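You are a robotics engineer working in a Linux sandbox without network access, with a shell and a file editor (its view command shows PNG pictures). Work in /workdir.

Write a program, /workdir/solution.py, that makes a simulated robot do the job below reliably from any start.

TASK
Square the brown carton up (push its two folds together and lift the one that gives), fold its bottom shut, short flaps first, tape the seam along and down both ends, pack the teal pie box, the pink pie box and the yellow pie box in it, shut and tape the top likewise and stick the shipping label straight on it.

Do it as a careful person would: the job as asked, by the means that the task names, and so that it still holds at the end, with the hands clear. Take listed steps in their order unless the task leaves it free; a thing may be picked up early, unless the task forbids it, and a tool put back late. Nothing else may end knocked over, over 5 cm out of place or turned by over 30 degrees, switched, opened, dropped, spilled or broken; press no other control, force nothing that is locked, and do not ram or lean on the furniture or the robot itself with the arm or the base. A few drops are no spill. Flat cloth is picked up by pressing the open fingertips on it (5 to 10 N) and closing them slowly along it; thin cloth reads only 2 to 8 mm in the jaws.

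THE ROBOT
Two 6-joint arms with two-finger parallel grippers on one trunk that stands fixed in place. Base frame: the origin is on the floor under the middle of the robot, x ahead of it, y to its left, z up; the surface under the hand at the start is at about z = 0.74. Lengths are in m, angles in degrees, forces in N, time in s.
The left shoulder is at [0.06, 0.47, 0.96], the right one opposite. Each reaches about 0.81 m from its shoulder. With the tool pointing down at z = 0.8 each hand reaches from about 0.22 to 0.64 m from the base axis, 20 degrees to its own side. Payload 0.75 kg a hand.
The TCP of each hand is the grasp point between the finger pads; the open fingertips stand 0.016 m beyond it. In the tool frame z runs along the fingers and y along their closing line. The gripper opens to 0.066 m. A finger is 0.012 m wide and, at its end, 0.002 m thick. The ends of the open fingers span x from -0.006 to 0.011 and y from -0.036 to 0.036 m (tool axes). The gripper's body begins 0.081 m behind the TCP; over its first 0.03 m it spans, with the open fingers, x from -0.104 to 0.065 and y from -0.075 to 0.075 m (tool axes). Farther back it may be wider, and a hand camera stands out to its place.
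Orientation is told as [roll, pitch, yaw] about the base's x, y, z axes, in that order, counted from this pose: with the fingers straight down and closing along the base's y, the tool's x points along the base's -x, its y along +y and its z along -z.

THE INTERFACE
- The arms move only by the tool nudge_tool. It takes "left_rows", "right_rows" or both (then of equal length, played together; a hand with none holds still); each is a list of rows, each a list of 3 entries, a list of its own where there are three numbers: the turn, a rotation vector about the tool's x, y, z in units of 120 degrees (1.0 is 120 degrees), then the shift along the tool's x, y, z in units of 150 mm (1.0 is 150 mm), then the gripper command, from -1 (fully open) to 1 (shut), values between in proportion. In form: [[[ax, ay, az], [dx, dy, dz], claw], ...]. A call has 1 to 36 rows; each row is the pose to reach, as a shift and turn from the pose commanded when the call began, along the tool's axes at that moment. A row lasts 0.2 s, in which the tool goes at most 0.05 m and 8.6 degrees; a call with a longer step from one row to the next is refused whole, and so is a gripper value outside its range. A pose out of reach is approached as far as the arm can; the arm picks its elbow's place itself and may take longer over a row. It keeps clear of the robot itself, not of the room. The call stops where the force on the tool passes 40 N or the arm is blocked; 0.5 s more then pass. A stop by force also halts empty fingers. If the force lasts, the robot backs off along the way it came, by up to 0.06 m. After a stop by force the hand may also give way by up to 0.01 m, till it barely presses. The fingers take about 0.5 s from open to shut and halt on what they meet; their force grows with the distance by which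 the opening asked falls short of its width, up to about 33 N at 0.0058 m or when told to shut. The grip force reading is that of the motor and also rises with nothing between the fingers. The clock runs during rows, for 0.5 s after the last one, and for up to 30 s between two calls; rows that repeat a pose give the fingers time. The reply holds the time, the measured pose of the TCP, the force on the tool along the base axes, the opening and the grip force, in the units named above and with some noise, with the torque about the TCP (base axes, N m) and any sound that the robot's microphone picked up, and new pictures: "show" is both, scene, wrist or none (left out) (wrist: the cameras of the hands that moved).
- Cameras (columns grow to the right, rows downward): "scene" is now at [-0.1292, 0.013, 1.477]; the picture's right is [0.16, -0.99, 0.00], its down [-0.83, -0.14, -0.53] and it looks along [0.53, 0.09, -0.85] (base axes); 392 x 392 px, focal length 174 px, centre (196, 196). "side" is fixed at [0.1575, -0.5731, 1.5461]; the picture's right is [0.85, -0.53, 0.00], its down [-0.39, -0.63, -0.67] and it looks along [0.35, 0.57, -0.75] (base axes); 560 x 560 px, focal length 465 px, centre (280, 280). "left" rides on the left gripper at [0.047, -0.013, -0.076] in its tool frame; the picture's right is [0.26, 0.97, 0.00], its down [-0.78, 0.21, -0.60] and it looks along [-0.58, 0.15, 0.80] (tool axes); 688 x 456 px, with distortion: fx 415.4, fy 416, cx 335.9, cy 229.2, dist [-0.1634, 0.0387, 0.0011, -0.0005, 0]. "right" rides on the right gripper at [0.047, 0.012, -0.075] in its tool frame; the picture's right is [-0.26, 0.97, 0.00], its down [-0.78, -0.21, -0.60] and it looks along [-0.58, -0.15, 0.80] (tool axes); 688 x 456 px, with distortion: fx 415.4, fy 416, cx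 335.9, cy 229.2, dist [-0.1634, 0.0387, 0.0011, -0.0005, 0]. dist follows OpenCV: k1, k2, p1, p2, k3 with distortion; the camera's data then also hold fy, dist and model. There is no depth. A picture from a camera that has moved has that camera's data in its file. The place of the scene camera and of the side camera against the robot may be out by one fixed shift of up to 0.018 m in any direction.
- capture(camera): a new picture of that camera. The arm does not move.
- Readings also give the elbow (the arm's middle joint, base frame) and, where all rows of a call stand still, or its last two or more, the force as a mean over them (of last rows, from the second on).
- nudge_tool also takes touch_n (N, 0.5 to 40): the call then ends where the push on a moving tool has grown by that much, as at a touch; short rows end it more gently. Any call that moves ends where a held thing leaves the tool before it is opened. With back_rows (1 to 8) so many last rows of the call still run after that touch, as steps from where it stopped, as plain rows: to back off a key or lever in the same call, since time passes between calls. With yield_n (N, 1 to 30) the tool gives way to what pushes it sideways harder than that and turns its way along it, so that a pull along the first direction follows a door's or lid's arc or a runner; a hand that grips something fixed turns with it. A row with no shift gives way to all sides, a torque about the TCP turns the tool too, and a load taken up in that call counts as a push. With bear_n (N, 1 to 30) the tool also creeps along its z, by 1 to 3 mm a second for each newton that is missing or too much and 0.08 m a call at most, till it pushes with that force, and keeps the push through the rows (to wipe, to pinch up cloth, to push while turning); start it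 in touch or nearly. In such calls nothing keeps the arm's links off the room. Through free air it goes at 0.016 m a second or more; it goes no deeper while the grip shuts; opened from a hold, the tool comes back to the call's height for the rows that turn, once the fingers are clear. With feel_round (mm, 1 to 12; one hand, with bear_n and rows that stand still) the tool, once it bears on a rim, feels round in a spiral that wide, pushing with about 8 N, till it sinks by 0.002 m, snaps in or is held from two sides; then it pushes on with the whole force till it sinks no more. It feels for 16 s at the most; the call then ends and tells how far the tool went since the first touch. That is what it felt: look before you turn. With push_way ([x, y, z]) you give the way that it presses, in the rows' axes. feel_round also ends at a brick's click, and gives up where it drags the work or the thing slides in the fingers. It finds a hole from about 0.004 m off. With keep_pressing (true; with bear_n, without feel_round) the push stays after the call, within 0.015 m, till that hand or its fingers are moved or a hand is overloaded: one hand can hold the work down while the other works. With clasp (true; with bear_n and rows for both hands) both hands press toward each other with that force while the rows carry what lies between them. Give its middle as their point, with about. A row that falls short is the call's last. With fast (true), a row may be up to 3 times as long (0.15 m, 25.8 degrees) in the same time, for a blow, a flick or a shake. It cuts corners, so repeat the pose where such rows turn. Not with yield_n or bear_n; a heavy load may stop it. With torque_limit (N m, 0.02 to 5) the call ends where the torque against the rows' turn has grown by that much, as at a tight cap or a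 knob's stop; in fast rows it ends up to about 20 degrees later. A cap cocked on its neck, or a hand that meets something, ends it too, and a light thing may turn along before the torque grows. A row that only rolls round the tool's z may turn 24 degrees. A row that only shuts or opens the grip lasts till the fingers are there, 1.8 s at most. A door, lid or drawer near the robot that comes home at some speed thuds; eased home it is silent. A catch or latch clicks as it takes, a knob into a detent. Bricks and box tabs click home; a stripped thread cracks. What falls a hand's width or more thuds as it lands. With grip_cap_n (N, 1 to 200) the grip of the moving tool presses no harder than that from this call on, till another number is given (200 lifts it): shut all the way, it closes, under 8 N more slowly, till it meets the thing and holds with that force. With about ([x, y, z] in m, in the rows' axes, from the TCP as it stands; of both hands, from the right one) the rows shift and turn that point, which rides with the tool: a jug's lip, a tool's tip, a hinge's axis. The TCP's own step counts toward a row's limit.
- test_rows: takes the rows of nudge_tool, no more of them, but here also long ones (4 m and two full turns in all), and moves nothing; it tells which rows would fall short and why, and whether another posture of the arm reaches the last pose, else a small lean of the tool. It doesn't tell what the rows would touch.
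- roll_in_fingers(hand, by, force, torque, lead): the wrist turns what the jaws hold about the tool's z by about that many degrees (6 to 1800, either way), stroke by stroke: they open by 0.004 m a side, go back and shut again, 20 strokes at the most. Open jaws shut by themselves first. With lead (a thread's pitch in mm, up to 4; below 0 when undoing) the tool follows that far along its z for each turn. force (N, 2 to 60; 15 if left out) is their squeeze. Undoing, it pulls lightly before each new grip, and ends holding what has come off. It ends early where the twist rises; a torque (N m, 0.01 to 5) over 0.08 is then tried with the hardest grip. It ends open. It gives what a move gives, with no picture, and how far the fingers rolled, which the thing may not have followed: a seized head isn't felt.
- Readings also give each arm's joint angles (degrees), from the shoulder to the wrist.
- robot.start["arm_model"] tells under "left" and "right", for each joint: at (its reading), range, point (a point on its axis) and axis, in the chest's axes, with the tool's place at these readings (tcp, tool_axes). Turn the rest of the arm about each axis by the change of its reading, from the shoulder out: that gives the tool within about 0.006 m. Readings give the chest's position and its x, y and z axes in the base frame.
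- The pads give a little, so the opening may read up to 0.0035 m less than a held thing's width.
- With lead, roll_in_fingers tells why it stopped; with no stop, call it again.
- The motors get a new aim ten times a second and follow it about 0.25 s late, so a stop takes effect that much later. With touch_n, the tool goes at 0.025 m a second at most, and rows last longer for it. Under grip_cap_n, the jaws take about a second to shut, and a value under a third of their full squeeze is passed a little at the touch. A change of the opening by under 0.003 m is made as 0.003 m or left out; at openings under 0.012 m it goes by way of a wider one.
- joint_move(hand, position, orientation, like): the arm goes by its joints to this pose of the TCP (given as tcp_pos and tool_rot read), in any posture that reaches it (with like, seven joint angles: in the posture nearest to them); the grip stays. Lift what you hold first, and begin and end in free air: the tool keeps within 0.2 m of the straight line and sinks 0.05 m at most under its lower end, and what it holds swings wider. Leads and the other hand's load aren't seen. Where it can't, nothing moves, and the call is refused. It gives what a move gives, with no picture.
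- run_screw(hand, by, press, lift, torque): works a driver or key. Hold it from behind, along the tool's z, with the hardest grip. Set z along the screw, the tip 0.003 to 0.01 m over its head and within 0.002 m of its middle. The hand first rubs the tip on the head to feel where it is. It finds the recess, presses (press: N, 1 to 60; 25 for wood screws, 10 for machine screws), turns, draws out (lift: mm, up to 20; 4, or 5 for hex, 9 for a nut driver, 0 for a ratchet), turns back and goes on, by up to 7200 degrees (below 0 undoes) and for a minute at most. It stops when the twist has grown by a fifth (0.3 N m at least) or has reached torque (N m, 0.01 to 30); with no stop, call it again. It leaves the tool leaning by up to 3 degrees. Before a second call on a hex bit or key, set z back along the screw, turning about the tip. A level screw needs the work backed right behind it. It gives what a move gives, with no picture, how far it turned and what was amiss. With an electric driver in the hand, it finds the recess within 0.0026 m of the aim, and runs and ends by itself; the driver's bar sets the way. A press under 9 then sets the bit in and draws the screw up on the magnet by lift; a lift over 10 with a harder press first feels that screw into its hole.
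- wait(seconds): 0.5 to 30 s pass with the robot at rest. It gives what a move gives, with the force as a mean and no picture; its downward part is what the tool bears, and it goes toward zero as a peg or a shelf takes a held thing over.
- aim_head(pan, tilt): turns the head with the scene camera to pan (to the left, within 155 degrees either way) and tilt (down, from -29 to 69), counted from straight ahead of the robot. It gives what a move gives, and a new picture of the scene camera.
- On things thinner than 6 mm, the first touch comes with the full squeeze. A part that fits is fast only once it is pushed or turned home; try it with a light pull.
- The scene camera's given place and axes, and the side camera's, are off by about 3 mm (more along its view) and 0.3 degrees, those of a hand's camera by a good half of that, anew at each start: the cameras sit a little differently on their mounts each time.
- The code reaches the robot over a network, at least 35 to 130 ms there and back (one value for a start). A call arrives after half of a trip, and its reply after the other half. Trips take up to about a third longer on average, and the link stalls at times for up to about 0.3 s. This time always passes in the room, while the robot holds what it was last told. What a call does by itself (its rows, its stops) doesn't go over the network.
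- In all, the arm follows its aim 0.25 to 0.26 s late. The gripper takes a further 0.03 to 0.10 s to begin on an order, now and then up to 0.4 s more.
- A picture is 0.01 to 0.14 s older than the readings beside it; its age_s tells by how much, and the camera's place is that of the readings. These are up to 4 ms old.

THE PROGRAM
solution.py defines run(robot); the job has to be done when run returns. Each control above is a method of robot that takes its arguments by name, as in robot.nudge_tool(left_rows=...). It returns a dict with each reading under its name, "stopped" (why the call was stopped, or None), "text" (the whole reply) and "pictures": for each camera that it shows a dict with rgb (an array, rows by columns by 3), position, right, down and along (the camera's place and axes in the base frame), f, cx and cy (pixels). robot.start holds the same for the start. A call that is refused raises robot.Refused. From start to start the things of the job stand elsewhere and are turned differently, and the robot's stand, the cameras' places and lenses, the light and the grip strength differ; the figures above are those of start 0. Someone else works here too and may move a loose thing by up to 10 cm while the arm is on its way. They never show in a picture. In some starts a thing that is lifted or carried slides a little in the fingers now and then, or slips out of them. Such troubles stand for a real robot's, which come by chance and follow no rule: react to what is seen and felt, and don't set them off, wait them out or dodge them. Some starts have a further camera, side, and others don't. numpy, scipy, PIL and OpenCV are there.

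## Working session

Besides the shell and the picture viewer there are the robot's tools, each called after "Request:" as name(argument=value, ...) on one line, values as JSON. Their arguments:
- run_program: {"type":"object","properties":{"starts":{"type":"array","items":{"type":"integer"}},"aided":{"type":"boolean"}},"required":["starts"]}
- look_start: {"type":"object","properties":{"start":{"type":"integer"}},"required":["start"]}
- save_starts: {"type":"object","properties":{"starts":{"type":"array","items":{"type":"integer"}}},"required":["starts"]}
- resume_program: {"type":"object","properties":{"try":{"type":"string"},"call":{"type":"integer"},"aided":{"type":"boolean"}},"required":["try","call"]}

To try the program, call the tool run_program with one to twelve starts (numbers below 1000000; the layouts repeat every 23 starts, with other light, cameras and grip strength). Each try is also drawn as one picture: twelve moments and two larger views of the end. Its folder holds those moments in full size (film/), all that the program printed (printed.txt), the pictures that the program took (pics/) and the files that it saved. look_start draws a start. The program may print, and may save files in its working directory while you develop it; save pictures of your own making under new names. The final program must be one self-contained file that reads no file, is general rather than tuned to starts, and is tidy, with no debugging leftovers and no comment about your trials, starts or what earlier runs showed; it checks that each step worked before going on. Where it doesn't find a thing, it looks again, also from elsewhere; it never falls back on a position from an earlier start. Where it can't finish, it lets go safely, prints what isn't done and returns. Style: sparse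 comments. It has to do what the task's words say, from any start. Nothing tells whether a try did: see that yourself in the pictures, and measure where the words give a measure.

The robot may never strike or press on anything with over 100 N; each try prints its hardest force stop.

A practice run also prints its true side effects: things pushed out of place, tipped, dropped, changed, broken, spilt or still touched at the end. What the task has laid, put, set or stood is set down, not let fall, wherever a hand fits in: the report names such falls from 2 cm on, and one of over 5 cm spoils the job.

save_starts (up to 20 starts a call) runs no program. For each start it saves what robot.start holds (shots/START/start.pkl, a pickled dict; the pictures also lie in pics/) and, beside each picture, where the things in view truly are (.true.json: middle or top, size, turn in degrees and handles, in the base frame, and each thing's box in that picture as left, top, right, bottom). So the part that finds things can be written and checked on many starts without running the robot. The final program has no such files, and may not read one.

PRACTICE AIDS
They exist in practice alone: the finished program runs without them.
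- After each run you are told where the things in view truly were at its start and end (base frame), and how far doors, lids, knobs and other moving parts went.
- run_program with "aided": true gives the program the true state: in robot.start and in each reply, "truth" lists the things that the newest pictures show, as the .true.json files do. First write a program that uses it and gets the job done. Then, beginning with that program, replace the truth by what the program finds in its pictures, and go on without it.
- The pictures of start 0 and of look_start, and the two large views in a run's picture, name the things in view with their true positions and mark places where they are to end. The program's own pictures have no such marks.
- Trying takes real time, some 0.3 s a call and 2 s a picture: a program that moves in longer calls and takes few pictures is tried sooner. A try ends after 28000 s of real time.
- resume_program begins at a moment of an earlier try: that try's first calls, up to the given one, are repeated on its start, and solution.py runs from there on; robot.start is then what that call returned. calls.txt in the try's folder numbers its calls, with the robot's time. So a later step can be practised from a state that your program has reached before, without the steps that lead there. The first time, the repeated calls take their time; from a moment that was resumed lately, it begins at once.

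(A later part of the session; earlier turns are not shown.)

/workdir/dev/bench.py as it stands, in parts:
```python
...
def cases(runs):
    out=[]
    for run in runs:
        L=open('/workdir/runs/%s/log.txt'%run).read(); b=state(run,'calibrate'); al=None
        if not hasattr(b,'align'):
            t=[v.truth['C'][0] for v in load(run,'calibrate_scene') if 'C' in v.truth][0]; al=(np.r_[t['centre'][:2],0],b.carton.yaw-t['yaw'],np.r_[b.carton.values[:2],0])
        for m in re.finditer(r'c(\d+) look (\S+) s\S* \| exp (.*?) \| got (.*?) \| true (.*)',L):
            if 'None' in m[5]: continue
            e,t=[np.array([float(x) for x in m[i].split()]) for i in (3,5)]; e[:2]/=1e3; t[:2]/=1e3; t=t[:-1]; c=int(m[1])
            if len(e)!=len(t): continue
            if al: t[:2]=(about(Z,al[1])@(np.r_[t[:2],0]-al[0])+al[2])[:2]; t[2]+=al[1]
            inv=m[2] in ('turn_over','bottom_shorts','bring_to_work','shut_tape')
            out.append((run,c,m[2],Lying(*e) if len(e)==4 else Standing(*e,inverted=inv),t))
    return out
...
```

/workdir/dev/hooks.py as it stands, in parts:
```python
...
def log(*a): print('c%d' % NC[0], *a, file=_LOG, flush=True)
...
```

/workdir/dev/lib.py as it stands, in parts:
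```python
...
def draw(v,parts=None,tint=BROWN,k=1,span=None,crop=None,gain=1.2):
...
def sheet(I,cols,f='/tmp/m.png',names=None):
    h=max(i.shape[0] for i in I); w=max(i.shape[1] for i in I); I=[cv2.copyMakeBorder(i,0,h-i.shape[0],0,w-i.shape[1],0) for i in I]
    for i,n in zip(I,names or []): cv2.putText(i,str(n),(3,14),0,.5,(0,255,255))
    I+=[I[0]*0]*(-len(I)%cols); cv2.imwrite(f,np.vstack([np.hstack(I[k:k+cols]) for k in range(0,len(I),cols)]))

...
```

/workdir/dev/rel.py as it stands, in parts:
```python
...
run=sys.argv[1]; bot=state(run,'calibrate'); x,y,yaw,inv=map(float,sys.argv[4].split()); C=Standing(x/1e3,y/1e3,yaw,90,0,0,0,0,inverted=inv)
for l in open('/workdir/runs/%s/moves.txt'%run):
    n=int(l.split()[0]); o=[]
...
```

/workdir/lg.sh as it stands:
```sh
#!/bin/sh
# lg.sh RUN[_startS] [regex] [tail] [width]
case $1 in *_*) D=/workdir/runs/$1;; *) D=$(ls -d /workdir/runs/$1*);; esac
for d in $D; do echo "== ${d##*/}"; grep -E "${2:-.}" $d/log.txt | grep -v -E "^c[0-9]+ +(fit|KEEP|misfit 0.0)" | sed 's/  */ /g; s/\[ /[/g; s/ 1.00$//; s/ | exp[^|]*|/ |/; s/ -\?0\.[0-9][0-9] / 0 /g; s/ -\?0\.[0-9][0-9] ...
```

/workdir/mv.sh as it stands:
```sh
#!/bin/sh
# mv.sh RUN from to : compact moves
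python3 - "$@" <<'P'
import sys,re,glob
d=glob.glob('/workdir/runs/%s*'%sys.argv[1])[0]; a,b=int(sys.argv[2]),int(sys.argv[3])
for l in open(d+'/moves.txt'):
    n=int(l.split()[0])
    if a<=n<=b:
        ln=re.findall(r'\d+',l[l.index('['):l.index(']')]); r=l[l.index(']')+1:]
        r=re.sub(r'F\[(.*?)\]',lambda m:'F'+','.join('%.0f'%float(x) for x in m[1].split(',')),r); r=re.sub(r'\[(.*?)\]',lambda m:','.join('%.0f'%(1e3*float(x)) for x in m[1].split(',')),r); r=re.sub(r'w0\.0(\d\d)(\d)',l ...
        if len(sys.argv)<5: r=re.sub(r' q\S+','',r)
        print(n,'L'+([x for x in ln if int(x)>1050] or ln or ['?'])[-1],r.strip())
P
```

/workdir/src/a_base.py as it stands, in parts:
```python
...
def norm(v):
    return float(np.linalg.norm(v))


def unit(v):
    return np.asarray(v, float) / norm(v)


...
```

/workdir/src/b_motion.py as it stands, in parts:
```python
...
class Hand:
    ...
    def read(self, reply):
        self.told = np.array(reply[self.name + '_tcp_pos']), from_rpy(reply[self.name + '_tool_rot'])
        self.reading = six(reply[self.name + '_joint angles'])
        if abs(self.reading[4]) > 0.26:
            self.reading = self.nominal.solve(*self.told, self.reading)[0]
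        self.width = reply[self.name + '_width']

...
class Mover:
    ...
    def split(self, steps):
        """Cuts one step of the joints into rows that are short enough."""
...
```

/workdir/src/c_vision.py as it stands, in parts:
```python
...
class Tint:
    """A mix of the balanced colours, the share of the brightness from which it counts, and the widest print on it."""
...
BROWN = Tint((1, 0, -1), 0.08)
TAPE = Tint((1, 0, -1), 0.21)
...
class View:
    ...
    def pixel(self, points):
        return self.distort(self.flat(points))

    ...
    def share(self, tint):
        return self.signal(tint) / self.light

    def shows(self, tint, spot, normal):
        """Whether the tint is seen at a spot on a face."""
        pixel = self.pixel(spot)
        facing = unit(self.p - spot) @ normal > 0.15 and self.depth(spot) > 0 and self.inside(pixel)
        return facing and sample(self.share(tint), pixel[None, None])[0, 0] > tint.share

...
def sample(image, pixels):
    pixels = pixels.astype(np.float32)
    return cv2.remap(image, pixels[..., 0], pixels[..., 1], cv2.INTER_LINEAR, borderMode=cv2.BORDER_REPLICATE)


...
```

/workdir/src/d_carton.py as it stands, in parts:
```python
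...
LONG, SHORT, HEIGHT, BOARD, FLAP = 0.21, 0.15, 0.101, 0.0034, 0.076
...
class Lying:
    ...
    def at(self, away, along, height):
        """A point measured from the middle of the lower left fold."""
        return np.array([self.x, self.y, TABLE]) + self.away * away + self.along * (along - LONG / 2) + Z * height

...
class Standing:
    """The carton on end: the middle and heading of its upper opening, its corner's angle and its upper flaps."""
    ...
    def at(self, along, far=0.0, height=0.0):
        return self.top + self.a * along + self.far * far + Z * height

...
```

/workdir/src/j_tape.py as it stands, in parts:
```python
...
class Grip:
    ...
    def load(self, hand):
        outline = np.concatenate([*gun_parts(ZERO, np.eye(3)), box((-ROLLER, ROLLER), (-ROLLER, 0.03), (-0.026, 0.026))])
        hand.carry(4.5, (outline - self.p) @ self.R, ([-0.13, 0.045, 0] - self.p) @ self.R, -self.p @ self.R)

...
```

Request:
run_program(starts=[8,19,10,12,15,17], aided=true)

```text
start 8: the program ran to its end; ended at 1096 s after 641 calls; force stops 0; side effects: none; picture: runs/075_start8/film.png
truly, at the start (base frame, m): brown carton middle [0.363, -0.083, 0.742], turned -91.0 degrees; pie box middle [0.367, 0.152, 0.762], turned -21.0 degrees; brown carton inside top [0.319, -0.083, 0.818], turned -91.0 degrees; pie box middle [0.395, 0.227, 0.762], turned -21.0 degrees; pie box middle [0.424, 0.301, 0.762], turned -21.0 degrees; shipping label middle [0.597, 0.147, 0.815], turned -99.0 degrees; brown carton left bottom flap middle [0.279, -0.052, 0.748], turned to 0.0 degrees (shut 90.0, open 0.0); brown carton front bottom flap middle [0.275, -0.082, 0.742], turned to 0.0 degrees (shut 90.0, open 0.0); brown carton left wall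 middle [0.364, -0.053, 0.748], turned to 2.0 degrees (shut 90.0, open 0.0); order tray middle [0.395, 0.227, 0.745], turned -111.0 degrees; brown carton left top flap middle [0.449, -0.054, 0.748], turned to 0.0 degrees (shut 90.0, open 0.0); brown carton back bottom flap middle [0.273, -0.232, 0.751], turned to 0.0 degrees (shut 90.0, open 0.0); brown carton front top flap middle [0.452, -0.084, 0.742], turned to 0.0 degrees (shut 90.0, open 0.0); brown carton back wall middle [0.362, -0.233, 0.751], turned to 178.0 degrees (shut 90.0, open 0.0); brown carton right bottom flap middle [0.277, -0.262, 0.744], turned to -0.0 degrees (shut 90.0, open 0.0); brown carton right wall middle [0.362, -0.263, 0.744], turned to 2.0 degrees (shut 90.0, open 0.0)
truly, at the end (base frame, m): brown carton middle [0.355, -0.174, 0.792], turned 150.0 degrees; pie box middle [0.453, -0.147, 0.765], turned -124.0 degrees; brown carton inside top [0.394, -0.108, 0.748], turned 150.0 degrees; pie box middle [0.324, -0.071, 0.765], turned -116.0 degrees; pie box middle [0.39, -0.106, 0.762], turned -120.0 degrees; shipping label middle [0.414, -0.073, 0.845], turned -120.0 degrees; red tape gun middle [0.472, -0.488, 0.773], turned -16.0 degrees; tool tray middle [0.479, -0.477, 0.745], turned -103.0 degrees; brown carton front top flap middle [0.375, -0.141, 0.843], turned to 90.2 degrees (shut 90.0, open 0.0); brown carton left top flap middle [0.45, -0.142, 0.839], turned to 90.0 degrees (shut 90.0, open 0.0); order tray middle [0.395, 0.227, 0.745], turned -111.0 degrees; brown carton left wall middle [0.484, -0.16, 0.792], turned to 87.4 degrees (shut 90.0, open 0.0); brown carton back top flap middle [0.408, -0.071, 0.843], turned to 90.3 degrees (shut 90.0, open 0.0); brown carton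 right top flap middle [0.333, -0.07, 0.839], turned to 90.0 degrees (shut 90.0, open 0.0)
truly, parts that move: brown carton left bottom flap turns from 90 (shut) to 0 (open) degrees: 0 at the start, 0 to 123.7 on the way, 89.7 at the end; brown carton front bottom flap turns from 90 (shut) to 0 (open) degrees: 0 at the start, -0.8 to 90.3 on the way, 90 at the end; brown carton left wall turns from 90 (shut) to 0 (open) degrees: 2 at the start, 2 to 125.2 on the way, 87.4 at the end; brown carton left top flap turns from 90 (shut) to 0 (open) degrees: 0 at the start, 0 to 127.3 on the way, 90 at the end; brown carton back bottom flap turns from 90 (shut) to 0 (open) degrees: 0 at the start, -1.7 to 90.3 on the way, 90 at the end; brown carton front top flap turns from 90 (shut) to 0 (open) degrees: 0 at the start, -50.3 to 90.3 on the way, 90.2 at the end; brown carton back wall turns from 90 (shut) to 0 (open) degrees: 178 at the start, 54.8 to 178 on the way, 92.6 at the end; brown carton right bottom flap turns from 90 (shut) to 0 (open) degrees: -0 at the start, -0 to 109.4 on the way, 89.7 at the end
The carton is packed, taped and labelled.

start 19: the program ran to its end; ended at 885 s after 542 calls; force stops 1, the hardest at 40 N; side effects: order velvet is still touched; picture: runs/075_start19/film.png
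truly, at the start (base frame, m): brown carton middle [0.498, -0.134, 0.742], turned -120.0 degrees; pie box middle [0.447, 0.099, 0.762], turned -3.0 degrees; brown carton inside top [0.459, -0.111, 0.818], turned -120.0 degrees; pie box middle [0.451, 0.179, 0.762], turned -3.0 degrees; pie box middle [0.456, 0.259, 0.762], turned -3.0 degrees; shipping label middle [0.658, 0.121, 0.815], turned -77.0 degrees; brown carton back bottom flap middle [0.345, -0.218, 0.751], turned to 0.0 degrees (shut 90.0, open 0.0); brown carton front bottom flap middle [0.421, -0.089, 0.742], turned to 0.0 degrees (shut 90.0, open 0.0); brown carton left bottom flap middle [0.44, -0.065, 0.748], turned to 0.0 degrees (shut 90.0, open 0.0); brown carton right bottom flap middle [0.334, -0.246, 0.744], turned to -0.0 degrees (shut 90.0, open 0.0); brown carton back wall middle [0.422, -0.263, 0.751], turned to 178.0 degrees (shut 90.0, open 0.0); brown carton left wall middle [0.513, -0.108, 0.748], turned to 2.0 degrees (shut 90.0, open 0.0); brown carton back top flap middle [0.499, -0.308, 0.751], turned to 0.0 degrees (shut 90.0, open 0.0); brown carton left top flap middle [0.586, -0.15, 0.748], turned to 0.0 degrees (shut 90.0, open 0.0); brown carton front top flap middle [0.574, -0.178, 0.742], turned to 0.0 degrees (shut 90.0, open 0.0); order tray middle [0.451, 0.179, 0.745], turned -93.0 degrees
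truly, at the end (base frame, m): brown carton middle [0.342, -0.119, 0.792], turned 180.0 degrees; pie box middle [0.414, 0.129, 0.762], turned -4.0 degrees; brown carton inside top [0.342, -0.042, 0.748], turned 180.0 degrees; pie box middle [0.452, 0.179, 0.766], turned -5.0 degrees; pie box middle [0.457, 0.264, 0.762], turned -4.0 degrees; shipping label middle [0.658, 0.121, 0.815], turned -77.0 degrees; order tray middle [0.452, 0.185, 0.745], turned -94.0 degrees; brown carton back wall middle [0.336, 0.035, 0.792], turned to 92.6 degrees (shut 90.0, open 0.0); brown carton back top flap middle [0.336, 0.035, 0.881], turned to -0.2 degrees (shut 90.0, open 0.0); brown carton back bottom flap middle [0.335, -0.003, 0.742], turned to 90.1 degrees (shut 90.0, open 0.0); brown carton left wall middle [0.445, -0.042, 0.792], turned to 87.4 degrees (shut 90.0, open 0.0); brown carton left bottom flap middle [0.407, -0.044, 0.746], turned to 89.8 degrees (shut 90.0, open 0.0); brown carton left top flap middle [0.444, -0.042, 0.877], turned to 1.4 degrees (shut 90.0, open 0.0); brown carton front bottom flap middle [0.342, -0.081, 0.742], turned to 90.1 degrees (shut 90.0, open 0.0); brown carton front top flap middle [0.341, -0.146, 0.87], turned to -45.6 degrees (shut 90.0, open 0.0); brown carton right bottom flap middle [0.27, -0.04, 0.746], turned to 89.8 degrees (shut 90.0, open 0.0)
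truly, parts that move: brown carton back bottom flap turns from 90 (shut) to 0 (open) degrees: 0 at the start, -1.7 to 90.3 on the way, 90.1 at the end; brown carton front bottom flap turns from 90 (shut) to 0 (open) degrees: 0 at the start, -1.2 to 90.3 on the way, 90.1 at the end; brown carton left bottom flap turns from 90 (shut) to 0 (open) degrees: 0 at the start, 0 to 124.6 on the way, 89.8 at the end; brown carton right bottom flap turns from 90 (shut) to 0 (open) degrees: -0 at the start, -0 to 105.7 on the way, 89.8 at the end; brown carton back wall turns from 90 (shut) to 0 (open) degrees: 178 at the start, 55.5 to 178 on the way, 92.6 at the end; brown carton left wall turns from 90 (shut) to 0 (open) degrees: 2 at the start, 2 to 124.5 on the way, 87.4 at the end; brown carton back top flap turns from 90 (shut) to 0 (open) degrees: 0 at the start, -0.7 to 5 on the way, -0.2 at the end; brown carton left top flap turns from 90 (shut) to 0 (open) degrees: 0 at the start, 0 to 1.4 on the way, 1.4 at the end
Trouble: a move was stopped: stopped in row 16 (left hand): the force on the tool passed its limit at 40 N (the readings are from after the stop); the commanded pose is now the measured one.
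Trouble: a hand met something on its way.
Trouble: a hand met something on its way.

start 10: the program ran to its end; ended at 809 s after 493 calls; force stops 0; side effects: order carton back bottom is still touched; order carton front bottom is still touched; picture: runs/075_start10/film.png
truly, at the start (base frame, m): brown carton middle [0.374, -0.115, 0.742], turned -76.0 degrees; pie box middle [0.364, 0.15, 0.762], turned -26.0 degrees; brown carton inside top [0.331, -0.126, 0.818], turned -76.0 degrees; pie box middle [0.4, 0.222, 0.762], turned -26.0 degrees; pie box middle [0.435, 0.294, 0.762], turned -26.0 degrees; shipping label middle [0.609, 0.12, 0.815], turned -102.0 degrees; brown carton left bottom flap middle [0.285, -0.106, 0.748], turned to 0.0 degrees (shut 90.0, open 0.0); brown carton front bottom flap middle [0.288, -0.137, 0.742], turned to 0.0 degrees (shut 90.0, open 0.0); brown carton left wall middle [0.367, -0.086, 0.748], turned to 2.0 degrees (shut 90.0, open 0.0); brown carton left top flap middle [0.449, -0.065, 0.748], turned to 0.0 degrees (shut 90.0, open 0.0); order tray middle [0.4, 0.222, 0.745], turned -116.0 degrees; brown carton front top flap middle [0.46, -0.093, 0.742], turned to 0.0 degrees (shut 90.0, open 0.0); brown carton back bottom flap middle [0.325, -0.282, 0.751], turned to 0.0 degrees (shut 90.0, open 0.0); brown carton back wall middle [0.411, -0.26, 0.751], turned to 178.0 degrees (shut 90.0, open 0.0); brown carton right bottom flap middle [0.336, -0.31, 0.744], turned to -0.0 degrees (shut 90.0, open 0.0); brown carton right wall middle [0.419, -0.289, 0.744], turned to 2.0 degrees (shut 90.0, open 0.0)
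truly, at the end (base frame, m): brown carton middle [0.352, -0.173, 0.866], turned -30.0 degrees; pie box middle [0.364, 0.15, 0.762], turned -26.0 degrees; brown carton inside top [0.39, -0.106, 0.911], turned -30.0 degrees; pie box middle [0.4, 0.222, 0.762], turned -26.0 degrees; pie box middle [0.435, 0.294, 0.762], turned -26.0 degrees; shipping label middle [0.609, 0.12, 0.815], turned -102.0 degrees; brown carton left bottom flap middle [0.332, -0.074, 0.913], turned to 90.0 degrees (shut 90.0, open 0.0); brown carton back bottom flap middle [0.414, -0.075, 0.917], turned to 90.3 degrees (shut 90.0, open 0.0); brown carton front bottom flap middle [0.371, -0.14, 0.917], turned to 90.3 degrees (shut 90.0, open 0.0); brown carton left wall middle [0.3, -0.054, 0.866], turned to 88.0 degrees (shut 90.0, open 0.0); brown carton back wall middle [0.433, -0.042, 0.866], turned to 92.0 degrees (shut 90.0, open 0.0); tool tray middle [0.502, -0.54, 0.745], turned -88.0 degrees; brown carton right bottom flap middle [0.452, -0.141, 0.913], turned to 90.0 degrees (shut 90.0, open 0.0); red tape gun middle [0.515, -0.575, 0.776], turned -10.0 degrees; brown carton left top flap middle [0.3, -0.054, 0.782], turned to 1.1 degrees (shut 90.0, open 0.0); brown carton right wall middle [0.485, -0.161, 0.866], turned to 88.0 degrees (shut 90.0, open 0.0)
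truly, parts that move: brown carton left bottom flap turns from 90 (shut) to 0 (open) degrees: 0 at the start, 0 to 123.9 on the way, 90 at the end; brown carton front bottom flap turns from 90 (shut) to 0 (open) degrees: 0 at the start, -0.9 to 90.3 on the way, 90.3 at the end; brown carton left wall turns from 90 (shut) to 0 (open) degrees: 2 at the start, 2 to 123.9 on the way, 88 at the end; brown carton left top flap turns from 90 (shut) to 0 (open) degrees: 0 at the start, 0 to 1.3 on the way, 1.1 at the end; brown carton front top flap turns from 90 (shut) to 0 (open) degrees: 0 at the start, -6 to 2 on the way, 2 at the end; brown carton back bottom flap turns from 90 (shut) to 0 (open) degrees: 0 at the start, -1.6 to 90.3 on the way, 90.3 at the end; brown carton back wall turns from 90 (shut) to 0 (open) degrees: 178 at the start, 56.1 to 178 on the way, 92 at the end; brown carton right bottom flap turns from 90 (shut) to 0 (open) degrees: -0 at the start, -0 to 107.5 on the way, 90 at the end
Trouble: a move was refused: it found no way there; nothing moved.
Trouble: a move was refused: it found no way there; nothing moved.
Trouble: a move was refused: it found no way there; nothing moved.

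start 12: the program ran to its end; ended at 1335 s after 789 calls; force stops 0; side effects: none; picture: runs/075_start12/film.png
truly, at the start (base frame, m): brown carton middle [0.476, -0.132, 0.742], turned -100.0 degrees; pie box middle [0.539, 0.156, 0.762], turned 93.0 degrees; brown carton inside top [0.432, -0.125, 0.818], turned -100.0 degrees; pie box middle [0.459, 0.151, 0.762], turned 93.0 degrees; pie box middle [0.38, 0.147, 0.762], turned 93.0 degrees; shipping label middle [0.651, 0.117, 0.815], turned -73.0 degrees; brown carton left bottom flap middle [0.398, -0.088, 0.748], turned to 0.0 degrees (shut 90.0, open 0.0); brown carton front bottom flap middle [0.389, -0.117, 0.742], turned to 0.0 degrees (shut 90.0, open 0.0); brown carton back bottom flap middle [0.363, -0.265, 0.751], turned to 0.0 degrees (shut 90.0, open 0.0); brown carton left wall middle [0.481, -0.103, 0.748], turned to 2.0 degrees (shut 90.0, open 0.0); brown carton back wall middle [0.45, -0.28, 0.751], turned to 178.0 degrees (shut 90.0, open 0.0); order tray middle [0.459, 0.151, 0.745], turned 3.0 degrees; brown carton left top flap middle [0.565, -0.117, 0.748], turned to 0.0 degrees (shut 90.0, open 0.0); brown carton front top flap middle [0.564, -0.147, 0.742], turned to 0.0 degrees (shut 90.0, open 0.0); brown carton back top flap middle [0.538, -0.295, 0.751], turned to 0.0 degrees (shut 90.0, open 0.0)
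truly, at the end (base frame, m): brown carton middle [0.359, -0.181, 0.792], turned 151.0 degrees; pie box middle [0.458, -0.152, 0.765], turned 58.0 degrees; shipping label middle [0.651, 0.117, 0.815], turned -73.0 degrees; brown carton left top flap middle [0.453, -0.148, 0.839], turned to 90.0 degrees (shut 90.0, open 0.0); brown carton left wall middle [0.487, -0.165, 0.792], turned to 87.4 degrees (shut 90.0, open 0.0); brown carton front top flap middle [0.378, -0.148, 0.843], turned to 90.2 degrees (shut 90.0, open 0.0); brown carton back top flap middle [0.41, -0.077, 0.843], turned to 90.3 degrees (shut 90.0, open 0.0); brown carton right top flap middle [0.334, -0.078, 0.839], turned to 90.0 degrees (shut 90.0, open 0.0); brown carton back wall middle [0.428, -0.044, 0.792], turned to 92.6 degrees (shut 90.0, open 0.0); brown carton right wall middle [0.3, -0.061, 0.792], turned to 87.4 degrees (shut 90.0, open 0.0); tool tray middle [0.519, -0.531, 0.745], turned -105.0 degrees; red tape gun middle [0.519, -0.554, 0.776], turned -22.0 degrees; leaflet middle [0.835, -0.305, 0.873], turned -89.0 degrees; order tray middle [0.459, 0.152, 0.745], turned 3.0 degrees
truly, parts that move: brown carton left bottom flap turns from 90 (shut) to 0 (open) degrees: 0 at the start, -0.2 to 126.1 on the way, 89.7 at the end; brown carton front bottom flap turns from 90 (shut) to 0 (open) degrees: 0 at the start, -1.5 to 90.3 on the way, 90 at the end; brown carton back bottom flap turns from 90 (shut) to 0 (open) degrees: 0 at the start, -1.7 to 90.3 on the way, 90 at the end; brown carton left wall turns from 90 (shut) to 0 (open) degrees: 2 at the start, 2 to 124.1 on the way, 87.4 at the end; brown carton back wall turns from 90 (shut) to 0 (open) degrees: 178 at the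 start, 55.9 to 178 on the way, 92.6 at the end; brown carton left top flap turns from 90 (shut) to 0 (open) degrees: 0 at the start, 0 to 127 on the way, 90 at the end; brown carton front top flap turns from 90 (shut) to 0 (open) degrees: 0 at the start, -50.1 to 90.3 on the way, 90.2 at the end; brown carton back top flap turns from 90 (shut) to 0 (open) degrees: 0 at the start, -4.3 to 90.3 on the way, 90.3 at the end
Trouble: the tape is not complete.
Trouble: the tape is not complete.
Trouble: the tape is not complete.

start 15: the program ran to its end; ended at 418 s after 261 calls; force stops 0; side effects: order gun is still touched; picture: runs/075_start15/film.png
truly, at the start (base frame, m): brown carton middle [0.394, -0.13, 0.742], turned -44.0 degrees; pie box middle [0.454, 0.217, 0.762], turned 93.0 degrees; brown carton inside top [0.363, -0.162, 0.818], turned -44.0 degrees; pie box middle [0.375, 0.213, 0.762], turned 93.0 degrees; pie box middle [0.295, 0.209, 0.762], turned 93.0 degrees; shipping label middle [0.557, 0.175, 0.815], turned -90.0 degrees; order tray middle [0.375, 0.213, 0.745], turned 3.0 degrees; brown carton left bottom flap middle [0.314, -0.17, 0.748], turned to 0.0 degrees (shut 90.0, open 0.0); brown carton left wall middle [0.373, -0.109, 0.748], turned to 2.0 degrees (shut 90.0, open 0.0); brown carton front bottom flap middle [0.333, -0.194, 0.742], turned to 0.0 degrees (shut 90.0, open 0.0); label feeder middle [0.583, 0.175, 0.777], turned -90.0 degrees; brown carton left top flap middle [0.432, -0.048, 0.748], turned to 0.0 degrees (shut 90.0, open 0.0); brown carton front top flap middle [0.456, -0.066, 0.742], turned to 0.0 degrees (shut 90.0, open 0.0); brown carton back bottom flap middle [0.44, -0.298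, 0.751], turned to 0.0 degrees (shut 90.0, open 0.0); brown carton back wall middle [0.502, -0.234, 0.751], turned to 178.0 degrees (shut 90.0, open 0.0); brown carton back top flap middle [0.564, -0.171, 0.751], turned to 0.0 degrees (shut 90.0, open 0.0)
truly, at the end (base frame, m): brown carton middle [0.351, -0.176, 0.866], turned -32.0 degrees; pie box middle [0.454, 0.217, 0.762], turned 93.0 degrees; brown carton inside top [0.391, -0.11, 0.911], turned -32.0 degrees; pie box middle [0.375, 0.213, 0.762], turned 93.0 degrees; pie box middle [0.295, 0.209, 0.762], turned 93.0 degrees; shipping label middle [0.557, 0.175, 0.815], turned -90.0 degrees; red tape gun middle [0.442, -0.565, 0.888], turned -3.0 degrees; tool tray middle [0.435, -0.567, 0.745], turned -93.0 degrees; brown carton back bottom flap middle [0.421, -0.074, 0.94], turned to 52.9 degrees (shut 90.0, open 0.0); brown carton left bottom flap middle [0.335, -0.077, 0.914], turned to 88.8 degrees (shut 90.0, open 0.0); brown carton front bottom flap middle [0.367, -0.15, 0.94], turned to 53.0 degrees (shut 90.0, open 0.0); brown carton left wall middle [0.303, -0.056, 0.866], turned to 87.5 degrees (shut 90.0, open 0.0); brown carton back wall middle [0.437, -0.048, 0.866], turned to 92.5 degrees (shut 90.0, open 0.0); brown carton right bottom flap middle [0.453, -0.147, 0.914], turned to 88.8 degrees (shut 90.0, open 0.0); brown carton left top flap middle [0.303, -0.056, 0.782], turned to 0.0 degrees (shut 90.0, open 0.0); brown carton right wall middle [0.485, -0.168, 0.866], turned to 87.5 degrees (shut 90.0, open 0.0)
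truly, parts that move: brown carton left bottom flap turns from 90 (shut) to 0 (open) degrees: 0 at the start, 0 to 124.2 on the way, 88.8 at the end; brown carton left wall turns from 90 (shut) to 0 (open) degrees: 2 at the start, 2 to 124.6 on the way, 87.5 at the end; brown carton front bottom flap turns from 90 (shut) to 0 (open) degrees: 0 at the start, -1.4 to 90.3 on the way, 53 at the end; brown carton left top flap turns from 90 (shut) to 0 (open) degrees: 0 at the start, 0 to 0 on the way, 0 at the end; brown carton front top flap turns from 90 (shut) to 0 (open) degrees: 0 at the start, -5 to 3.5 on the way, 1.4 at the end; brown carton back bottom flap turns from 90 (shut) to 0 (open) degrees: 0 at the start, -1.7 to 90.3 on the way, 52.9 at the end; brown carton back wall turns from 90 (shut) to 0 (open) degrees: 178 at the start, 55.4 to 178 on the way, 92.5 at the end; brown carton back top flap turns from 90 (shut) to 0 (open) degrees: 0 at the start, -0.9 to 5.6 on the way, 1.4 at the end
Trouble: a move was refused: it found no way there; nothing moved.
Trouble: a move was refused: it found no way there; nothing moved.
Trouble: a move was refused: it found no way there; nothing moved.

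start 17: the program ran to its end; ended at 1063 s after 650 calls; force stops 1, the hardest at 40 N; side effects: order label feed is still touched; picture: runs/075_start17/film.png
truly, at the start (base frame, m): brown carton middle [0.454, -0.095, 0.742], turned -94.0 degrees; pie box middle [0.512, 0.239, 0.762], turned 83.0 degrees; brown carton inside top [0.409, -0.092, 0.818], turned -94.0 degrees; pie box middle [0.432, 0.248, 0.762], turned 83.0 degrees; pie box middle [0.353, 0.257, 0.762], turned 83.0 degrees; shipping label middle [0.615, 0.063, 0.815], turned -91.0 degrees; brown carton left bottom flap middle [0.371, -0.059, 0.748], turned to 0.0 degrees (shut 90.0, open 0.0); brown carton front bottom flap middle [0.365, -0.089, 0.742], turned to 0.0 degrees (shut 90.0, open 0.0); brown carton left wall middle [0.456, -0.065, 0.748], turned to 2.0 degrees (shut 90.0, open 0.0); order tray middle [0.432, 0.248, 0.745], turned -7.0 degrees; brown carton back bottom flap middle [0.356, -0.239, 0.751], turned to 0.0 degrees (shut 90.0, open 0.0); brown carton left top flap middle [0.541, -0.07, 0.748], turned to 0.0 degrees (shut 90.0, open 0.0); brown carton back wall middle [0.444, -0.244, 0.751], turned to 178.0 degrees (shut 90.0, open 0.0); brown carton front top flap middle [0.543, -0.1, 0.742], turned to 0.0 degrees (shut 90.0, open 0.0); brown carton right bottom flap middle [0.358, -0.269, 0.744], turned to -0.0 degrees (shut 90.0, open 0.0); brown carton right wall middle [0.442, -0.275, 0.744], turned to 2.0 degrees (shut 90.0, open 0.0)
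truly, at the end (base frame, m): 
truly, parts that move: brown carton left bottom flap turns from 90 (shut) to 0 (open) degrees: 0 at the start, 0 to 126.6 on the way, 89.7 at the end; brown carton front bottom flap turns from 90 (shut) to 0 (open) degrees: 0 at the start, -0.7 to 90.3 on the way, 90 at the end; brown carton left wall turns from 90 (shut) to 0 (open) degrees: 2 at the start, 2 to 122.2 on the way, 87.5 at the end; brown carton back bottom flap turns from 90 (shut) to 0 (open) degrees: 0 at the start, -1.6 to 90.3 on the way, 90 at the end; brown carton left top flap turns from 90 (shut) to 0 (open) degrees: 0 at the start, 0 to 128.9 on the way, 89.9 at the end; brown carton back wall turns from 90 (shut) to 0 (open) degrees: 178 at the start, 57.8 to 178 on the way, 92.5 at the end; brown carton front top flap turns from 90 (shut) to 0 (open) degrees: 0 at the start, -50.5 to 90.2 on the way, 90.1 at the end; brown carton right bottom flap turns from 90 (shut) to 0 (open) degrees: -0 at the start, -0 to 108.3 on the way, 89.7 at the end
Trouble: the carton has been moved.
Trouble: a hand met something on its way.
Trouble: a move was stopped: stopped in row 2 (left hand): the force on the tool passed its limit at 40 N (the readings are from after the stop); the commanded pose is now the measured one.
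```

```bash
cd /workdir; ./lg.sh 075 'TROUBLE|STOP|taped|inside|shifted|FIT rs|REFUSED|snap|thud' 22 130
```

```text
== 075_start10
c247 REFUSED joint_move it found no way there; nothing moved
c247 GUN TROUBLE a move was refused: it found no way there; nothing moved
c265 REFUSED joint_move it found no way there; nothing moved
c265 GUN TROUBLE a move was refused: it found no way there; nothing moved
c283 REFUSED joint_move it found no way there; nothing moved
c283 GUN TROUBLE a move was refused: it found no way there; nothing moved
c290 TROUBLE shut_tape a move was refused: it found no way there; nothing moved [1921, 1854, 1854, 1853]
c342 REFUSED joint_move it found no way there; nothing moved
c342 GUN TROUBLE a move was refused: it found no way there; nothing moved
c361 REFUSED joint_move it found no way there; nothing moved
c361 GUN TROUBLE a move was refused: it found no way there; nothing moved
c379 REFUSED joint_move it found no way there; nothing moved
c379 GUN TROUBLE a move was refused: it found no way there; nothing moved
c386 TROUBLE shut_tape a move was refused: it found no way there; nothing moved [1921, 1854, 1854, 1853]
c442 REFUSED joint_move it found no way there; nothing moved
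c442 GUN TROUBLE a move was refused: it found no way there; nothing moved
c463 REFUSED joint_move it found no way there; nothing moved
c463 GUN TROUBLE a move was refused: it found no way there; nothing moved
c484 REFUSED joint_move it found no way there; nothing moved
c484 GUN TROUBLE a move was refused: it found no way there; nothing moved
c491 TROUBLE shut_tape a move was refused: it found no way there; nothing moved [1921, 1854, 1854, 1853]
== 075_start12
c576 TEXT ['heard: rip, snap, rip']
c577 TEXT ['heard: snap, rip, rip']
c597 TEXT ['heard: rip, snap, rip']
c599 TEXT ['heard: snap']
c616 taped False
c616 TROUBLE shut_tape2 the tape is not complete [1928]
c630 taped False
c656 FIT rs [45.1588 -0.1906 -0.0105] sd [0.459 0.0016 0.0006] m0.66 n 77 0.1s
c663 TEXT ['heard: rip, snap, rip']
c664 TEXT ['heard: snap, rip, rip']
c686 TEXT ['heard: rip, snap, rip']
c688 TEXT ['heard: snap']
c705 taped False
c705 TROUBLE shut_tape2 the tape is not complete [1928]
c719 taped False
c741 FIT rs [49.2344 -0.1882 -0.0092] sd [0.4675 0.0014 0.0006] m0.67 n 77 0.1s
c746 TEXT ['heard: rip, snap, rip']
c747 TEXT ['heard: snap, rip, rip']
c768 TEXT ['heard: rip, snap, rip']
c770 TEXT ['heard: snap']
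c787 taped False
c787 TROUBLE shut_tape2 the tape is not complete [1928]
== 075_start15
c247 REFUSED joint_move it found no way there; nothing moved
c247 GUN TROUBLE a move was refused: it found no way there; nothing moved
c248 REFUSED joint_move it found no way there; nothing moved
c248 TROUBLE shut_tape a move was refused: it found no way there; nothing moved [1921, 1852, 2321, 1831, 1064]
c255 REFUSED joint_move it found no way there; nothing moved
c255 TROUBLE shut_tape a move was refused: it found no way there; nothing moved [2298, 1254, 1064]
c259 REFUSED joint_move it found no way there; nothing moved
c259 TROUBLE shut_tape a move was refused: it found no way there; nothing moved [2298, 1254, 1064]
== 075_start17
c260 FIT rs [48.4724 -0.1844 -0.0097] sd [0.567 0.0014 0.0011] m0.57 n 65 0.1s
c290 TEXT ['heard: snap']
c307 taped True
c332 inside [] []
c390 inside ['teal'] [[53, 1, 23]]
c418 inside ['teal', 'pink'] [[53, 1, 23], [-55, 2, 23]]
c436 shifted 0.014
c452 inside ['teal', 'pink', 'yellow'] [[74, 4, 23], [-75, 6, 23], [0, 3, 20]]
c559 FIT rs [49.2552 -0.1837 -0.0084] sd [0.5476 0.0015 0.0012] m0.61 n 66 0.1s
c567 TEXT ['heard: snap, rip, rip']
c588 TEXT ['heard: rip, snap, rip']
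c590 TEXT ['heard: snap']
c607 taped True
c623 shifted 0.177
c623 TROUBLE stick_label the carton has been moved [2148, 1278]
c634 TROUBLE stick_label a hand met something on its way [2139]
c648 STOP row 2 (left hand): the force on the tool passed its limit at 40 N (the readings are from after the stop)
c648 TROUBLE stick_label a move was stopped: row 2 (left hand): the force on the tool passed its limit at 40 N (the readings [2138
== 075_start19
c291 REFUSED joint_move it found no way there; nothing moved
c291 GUN TROUBLE a move was refused: it found no way there; nothing moved
c309 REFUSED joint_move it found no way there; nothing moved
c309 GUN TROUBLE a move was refused: it found no way there; nothing moved
c332 FIT rs [49.1144 -0.1827 -0.0074] sd [0.4553 0.0015 0.0011] m0.52 n 62 0.1s
c351 STOP row 16 (left hand): the force on the tool passed its limit at 40 N (the readings are from after the stop)
c351 GUN TROUBLE a move was stopped: row 16 (left hand): the force on the tool passed its limit at 40 N (t
c352 TEXT ['heard: rip, snap']
c359 TROUBLE shut_tape a move was stopped: row 16 (left hand): the force on the tool passed its limit at 40 N (the reading [1925, 
c377 taped False
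c402 FIT rs [49.3052 -0.1838 -0.0095] sd [0.4742 0.0015 0.0009] m0.50 n 59 0.1s
c431 TEXT ['heard: snap']
c451 taped True
c477 inside [] []
c516 TROUBLE open_for_packing a hand met something on its way [2095, 2052, 2017]
c531 inside [] []
c540 TROUBLE open_for_packing a hand met something on its way [2095, 2052, 2017]
== 075_start8
c253 FIT rs [37.6131 -0.1883 -0.0049] sd [0.4638 0.0009 0.0008] m0.63 n 80 0.1s
c284 TEXT ['heard: snap']
c301 taped True
c326 inside [] []
c387 inside ['teal'] [[52, 2, 23]]
c411 inside ['teal', 'pink'] [[52, 2, 23], [-56, 3, 23]]
c431 shifted 0.005
c445 inside ['teal', 'pink', 'yellow'] [[74, 4, 23], [-75, 6, 23], [0, 2, 20]]
c550 FIT rs [33.1741 -0.1884 -0.0054] sd [0.4925 0.0008 0.0007] m0.60 n 78 0.1s
c578 TEXT ['heard: rip, snap, rip']
c580 TEXT ['heard: snap']
c597 taped True
```

View /workdir/runs/075_start8/film.png

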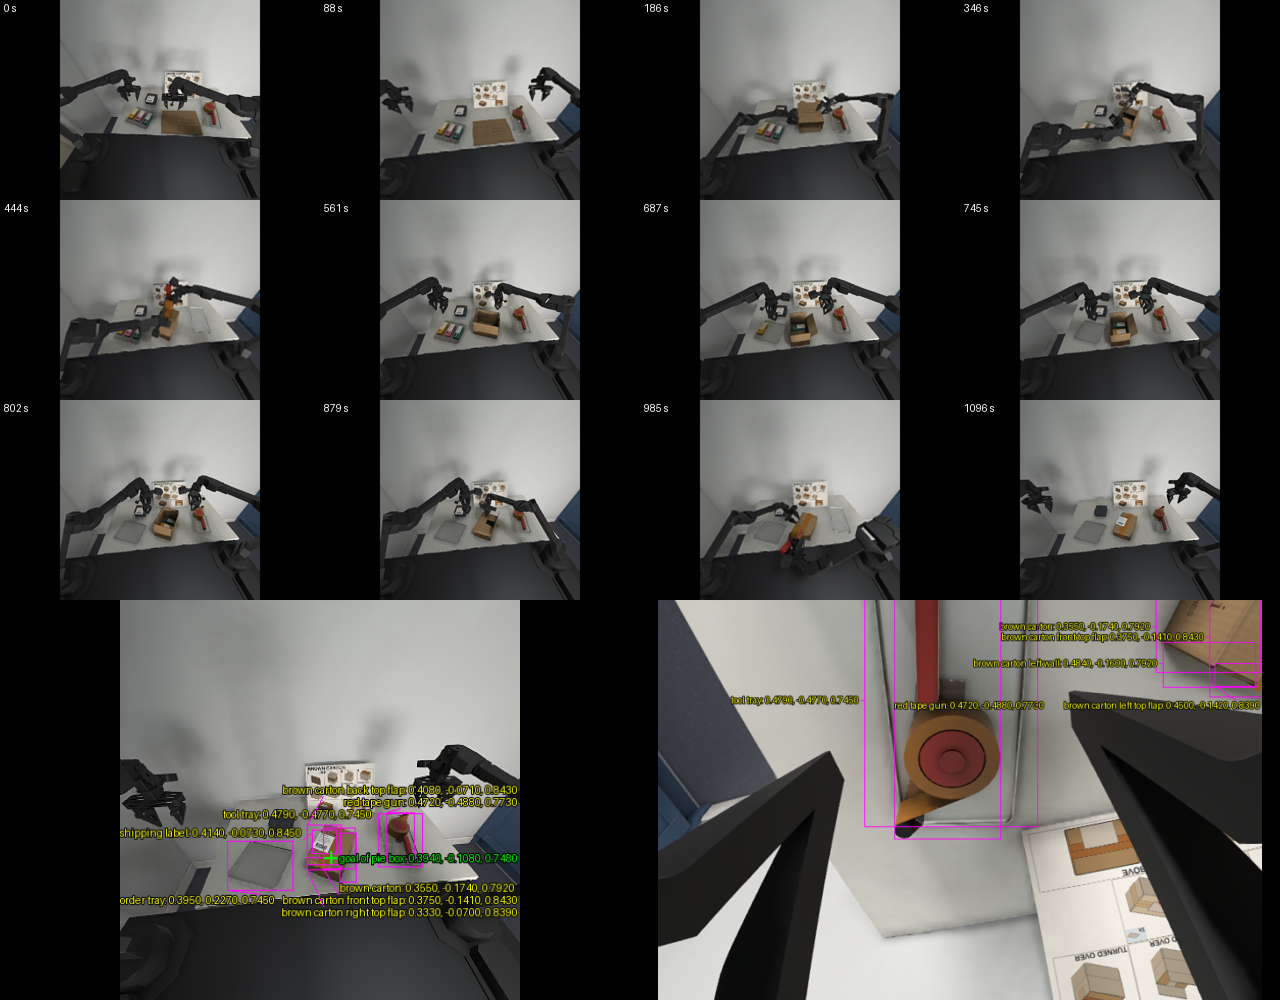

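```bash
cd /workdir && for s in 10 15; do ./mv.sh 075_start$s 244 247 q; grep -E "^ *247\b" runs/075_start$s/calls.txt | cut -c1-300; done; ./mv.sh 075_start19 344 352 q; cat > /tmp/a.py <<'E'
exec(open('/workdir/dev/bench.py').read().split("if __name__")[0])
I=[]
for run,c in (('075_start12',616),('075_start17',607)):
    V=[v for k in range(c-5,c+1) for v in load(run,'%04d_'%k)][-4:]; C=Standing(*V[-1].carton,inverted=False)
    spots=[(C.at(a,0,BOARD/2),Z) for a in np.linspace(-.093,.093,19)]+[(C.at(e*(LONG/2+BOARD),0,-d),e*C.a) for e in (-1,1) for d in (.015,.033)]
    print([sum(bool(v.shows(TAPE,*s)) for v in V) for s in spots])
    for v in V: I.append(draw(v,None,k=1 if v.name!='scene' else 3,crop=(C.centre,(360,300))))
sheet(I,4)
E
python3 /tmp/a.py
```

```text
244 L467 r 456,-561,768 F-7,2,10 w23 q-10,24,128,93,-6,70
245 L1811 r 456,-560,889 F3,-0,-11 w22 q-10,4,125,167,-24,-5
246 L1064 r 433,-552,948 F2,-1,-11 w22 q-10,-6,124,171,-36,-10
247 406.4 s nudge_tool
244 L1803 r 394,-567,769 F-8,2,10 w40 q-13,18,142,34,-9,126
245 L467 r 398,-568,771 F-6,2,12 w23 q-13,18,141,30,-10,131
246 L1811 r 392,-573,891 F2,-1,-10 w22 q-14,-6,137,162,-22,-4
247 404.9 s capture
344 L1877 r 548,-201,1110 F2,0,0 w22 q16,26,53,38,80,-38
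345 L1012 r 549,-204,1102 F13,3,10 w22 q16,25,58,38,76,-39
346 L1880 r 518,-183,1102 F13,3,7 w22 q20,20,65,37,73,-38
347 L1881 r 400,-112,1118 F7,5,6 w22 q46,1,87,2,52,-19
348 L1017 l 349,-78,929 F-2,9,1 w34 q71,36,72,-44,45,-116
349 L1018 l 346,-82,947 F0,-2,-4 w34 q72,36,70,-42,46,-118
350 L1019 l 346,-82,962 F1,-2,-4 w34 q72,35,69,-41,48,-120
351 L1883 l 362,-64,965 F-6,9,-4 w50 q52,52,31,27,86,-96
352 L1064 r 515,-422,967 F2,1,-2 w22 q5,4,108,4,38,98
[4, 4, 4, 4, 4, 4, 4, 4, 4, 4, 4, 4, 4, 4, 4, 3, 3, 3, 3, 1, 0, 1, 1]
[4, 4, 4, 4, 4, 4, 4, 4, 4, 4, 4, 4, 4, 4, 4, 4, 4, 3, 3, 1, 1, 1, 2]
```

View /tmp/m.png

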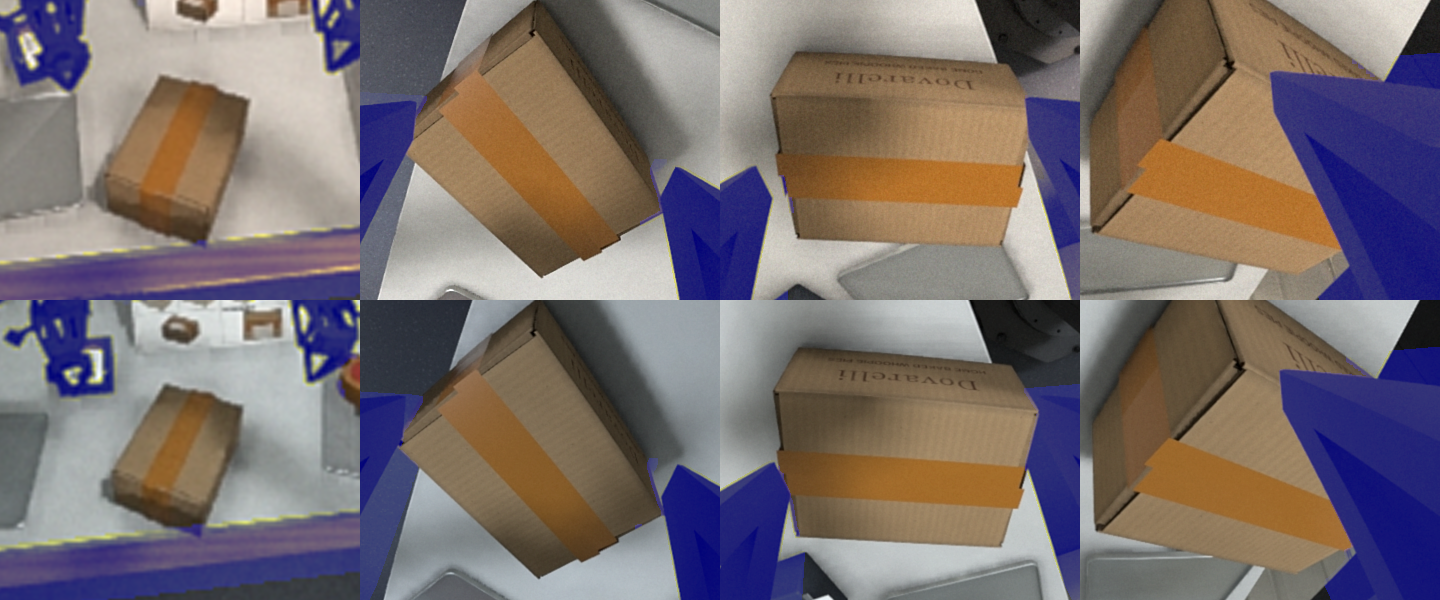

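```bash
cd /workdir && cat > /tmp/a.py <<'E'
exec(open('/workdir/dev/bench.py').read().split("if __name__")[0])
for run in ('075_start12','075_start17','075_start19','075_start8'):
  for c,res in re.findall(r'c(\d+) taped (\w+)',open('/workdir/runs/%s/log.txt'%run).read())[:2]:
    c=int(c); V=[v for k in range(c-6,c+1) for v in load(run,'%04d_'%k)][-4:]; C=Standing(*V[-1].carton,inverted='tape2' not in V[-1].file); o=[]
    for e in (-1,1):
      for v in V:
        P=np.array([C.at(e*(LONG/2+BOARD),0,-d) for d in (.015,.033)])
        if unit(v.p-P[0])@(e*C.a)<.15: continue
        px=v.pixel(P+np.array([-.045,-.04,-.01,0,.01,.04,.045])[:,None,None]*C.far); r=[]
        for T in (BROWN,Tint((1,-1,0),1)):
            s=sample(v.share(T),px); r.append('%.0f/%.0f'%(100*s[2:5].mean(0).min(),100*s[[0,1,5,6]].mean()))
        o.append('%+d%s %s'%(e,v.name[0],' '.join(r)))
    print(run[4:],c,res,' | '.join(o))
import collections
Q=collections.defaultdict(list)
for run in ('075_start8','075_start17'):
  for l in open('/workdir/runs/%s/moves.txt'%run):
    ln=[x for x in re.findall(r'\d+',l[l.index('['):l.index(']')]) if int(x)>1075][-2:]
    for h,q in re.findall(r' ([lr]) \[.*?q(\S+)',l):
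        if eval(q)[2]<40: Q[h+':'+'/'.join(ln)].append(eval(q)[2])
print({k:min(v) for k,v in Q.items()})
E
python3 /tmp/a.py; ./mv.sh 075_start19 505 517 q;  ./lg.sh 075_start19 'find' 8
```

```text
start12 305 True -1r 22/16 12/7 | +1s 32/15 16/7 | +1l 27/15 14/7
start12 616 False -1r 20/16 11/7 | +1s 29/15 15/7 | +1l 15/14 9/7
start17 307 True -1r 23/17 13/8 | +1s 33/15 17/7 | +1l 32/15 16/7
start17 607 True -1r 22/17 12/8 | +1s 32/15 16/7 | +1l 21/14 12/7
start19 377 False -1r 23/17 13/8 | +1s 15/15 7/7 | +1l 14/14 7/7
start19 451 True -1r 21/17 12/8 | +1s 33/15 16/7 | +1l 30/14 15/7
start8 301 True -1r 27/17 14/8 | +1s 34/16 17/8 | +1l 29/15 15/7
start8 597 True -1r 26/17 14/8 | +1s 31/15 16/7 | +1l 17/14 9/7
{'l:': 24, 'l:1592/1554': 36, 'r:1725': 20, 'l:1689': 20, 'r:': 34, 'r:1737': 26, 'l:1883': 37, 'r:2153': 23, 'r:2133': 36, 'r:2135': 36, 'r:2161': 38, 'l:1351': 22, 'r:1726': 38, 'l:1690': 38, 'l:1735/1691': 38, 'r:1869': 31, 'l:2095/2059': 39}
505 L1445 l 360,38,954 F1,-2,-3 w25 q61,31,67,-15,76,62
506 L1444 r 271,-158,884 F2,-0,-3 w25 q36,6,139,91,40,-43
507 L1445 r 271,-205,920 F5,3,-3 w25 q27,-4,142,76,47,-32
508 L1064 l 288,114,1078 F5,-9,3 w65 q57,10,73,1,93,-26
509 L1064 r 302,-205,1081 F-6,-6,-5 w65 q45,-1,87,4,92,-44
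513 L1064 l 382,138,901 F-0,0,2 w65 q44,30,78,4,80,37
515 L2014 l 420,133,812 F1,-1,2 w65 q45,36,86,-6,55,43
516 L2016 l 418,125,793 F-3,2,5 w65 q46,38,87,-7,50,44
== 075_start19
c479 find teal pie box 424 129 -5 m0.45 | err 1 -1 -0.84
c479 find pink pie box 461 185 -3 m0.84 | err 0 -1 0.85
c479 find yellow pie box 466 265 -3 m0.86 | err -0 0 0.91
c514 find teal pie box 425 129 -4 m0.91 | err 2 -1 0.65
c533 find teal pie box 427 122 -3 m0.53 | err 4 -8 0.97
c533 find pink pie box 462 183 -4 m0.88 | err 1 -1 1
c533 find yellow pie box 467 265 -3 m0.89 | err 0 0 0.89
c535 find teal pie box 425 128 -4 m1.00 | err 2 -2 0.54
```

```bash
cd /workdir && cat > dev/moved.py <<'E'
import sys,glob,pickle,numpy as np
for d in sorted(sum([glob.glob('/workdir/runs/%s*'%a) for a in sys.argv[1:]],[])):
    last={}; out=[]
    for f in sorted(glob.glob(d+'/v/*.pkl')):
        if 'calibrate' in f: continue
        T=pickle.load(open(f,'rb'))['truth']; c=f.split('/')[-1][:4]
        for k in ('pie box','order tray','tool tray','label feeder','red tape gun','leaflet'):
            for t in T.get(k,[]):
                p=np.r_[t['centre'],t['yaw']/1e3]; L=last.setdefault(k,[])
                if p[2]>.79 and k!='leaflet' or (k=='pie box' and p[1]<.03): continue
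                if len(L)<(3 if k=='pie box' else 1) and all(np.linalg.norm(p-q)>.03 for q in L): L.append(p); continue
                i=np.argmin([np.linalg.norm(p-q) for q in L])
                if np.linalg.norm(p-L[i])>.004: out.append('%s %s %s'%(c,k.split()[-2]+k.split()[-1][0],','.join('%.0f'%x for x in (p-L[i])*1e3))); L[i]=p
    print(d.split('/')[-1],' | '.join(out))
E
python3 dev/moved.py 075_start19 075_start8 075_start12 075_start17; cat > /tmp/a.py <<'E'
exec(open('/workdir/dev/lib.py').read())
I=[];N=[]
for run in ('075_start17','075_start8'):
  for v in load(run,'stick_label')[:6]:
    if run[-1]=='7' and int(v.file[:4])>623: continue
    I.append(cv2.resize(draw(v,None),(516,342)) if v.name!='scene' else draw(v,None,k=3,crop=(np.array([.45,0,.85]),(516,342)))); N.append(v.file[:4])
sheet(I,3,names=N)
E
python3 /tmp/a.py
```

```text
075_start12 0559 tapeg -2,-9,0,-3 | 0630 tapeg 1,-6,2,-1 | 0787 tapeg 1,-9,1,-3
075_start17 0547 tapeg 4,-9,0,-3
075_start19 0069 pieb -1,5,0,-1 | 0069 pieb 1,5,0,-1 | 0069 pieb 1,5,0,-1 | 0069 ordert 1,5,0,-1 | 0139 pieb -32,25,0,0 | 0303 tapeg -6,-9,0,-3 | 0321 tapeg -0,-5,0,2 | 0389 tapeg 2,-8,0,0
075_start8 0301 tapeg -1,-7,0,-3 | 0597 tapeg -5,-5,0,0
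```

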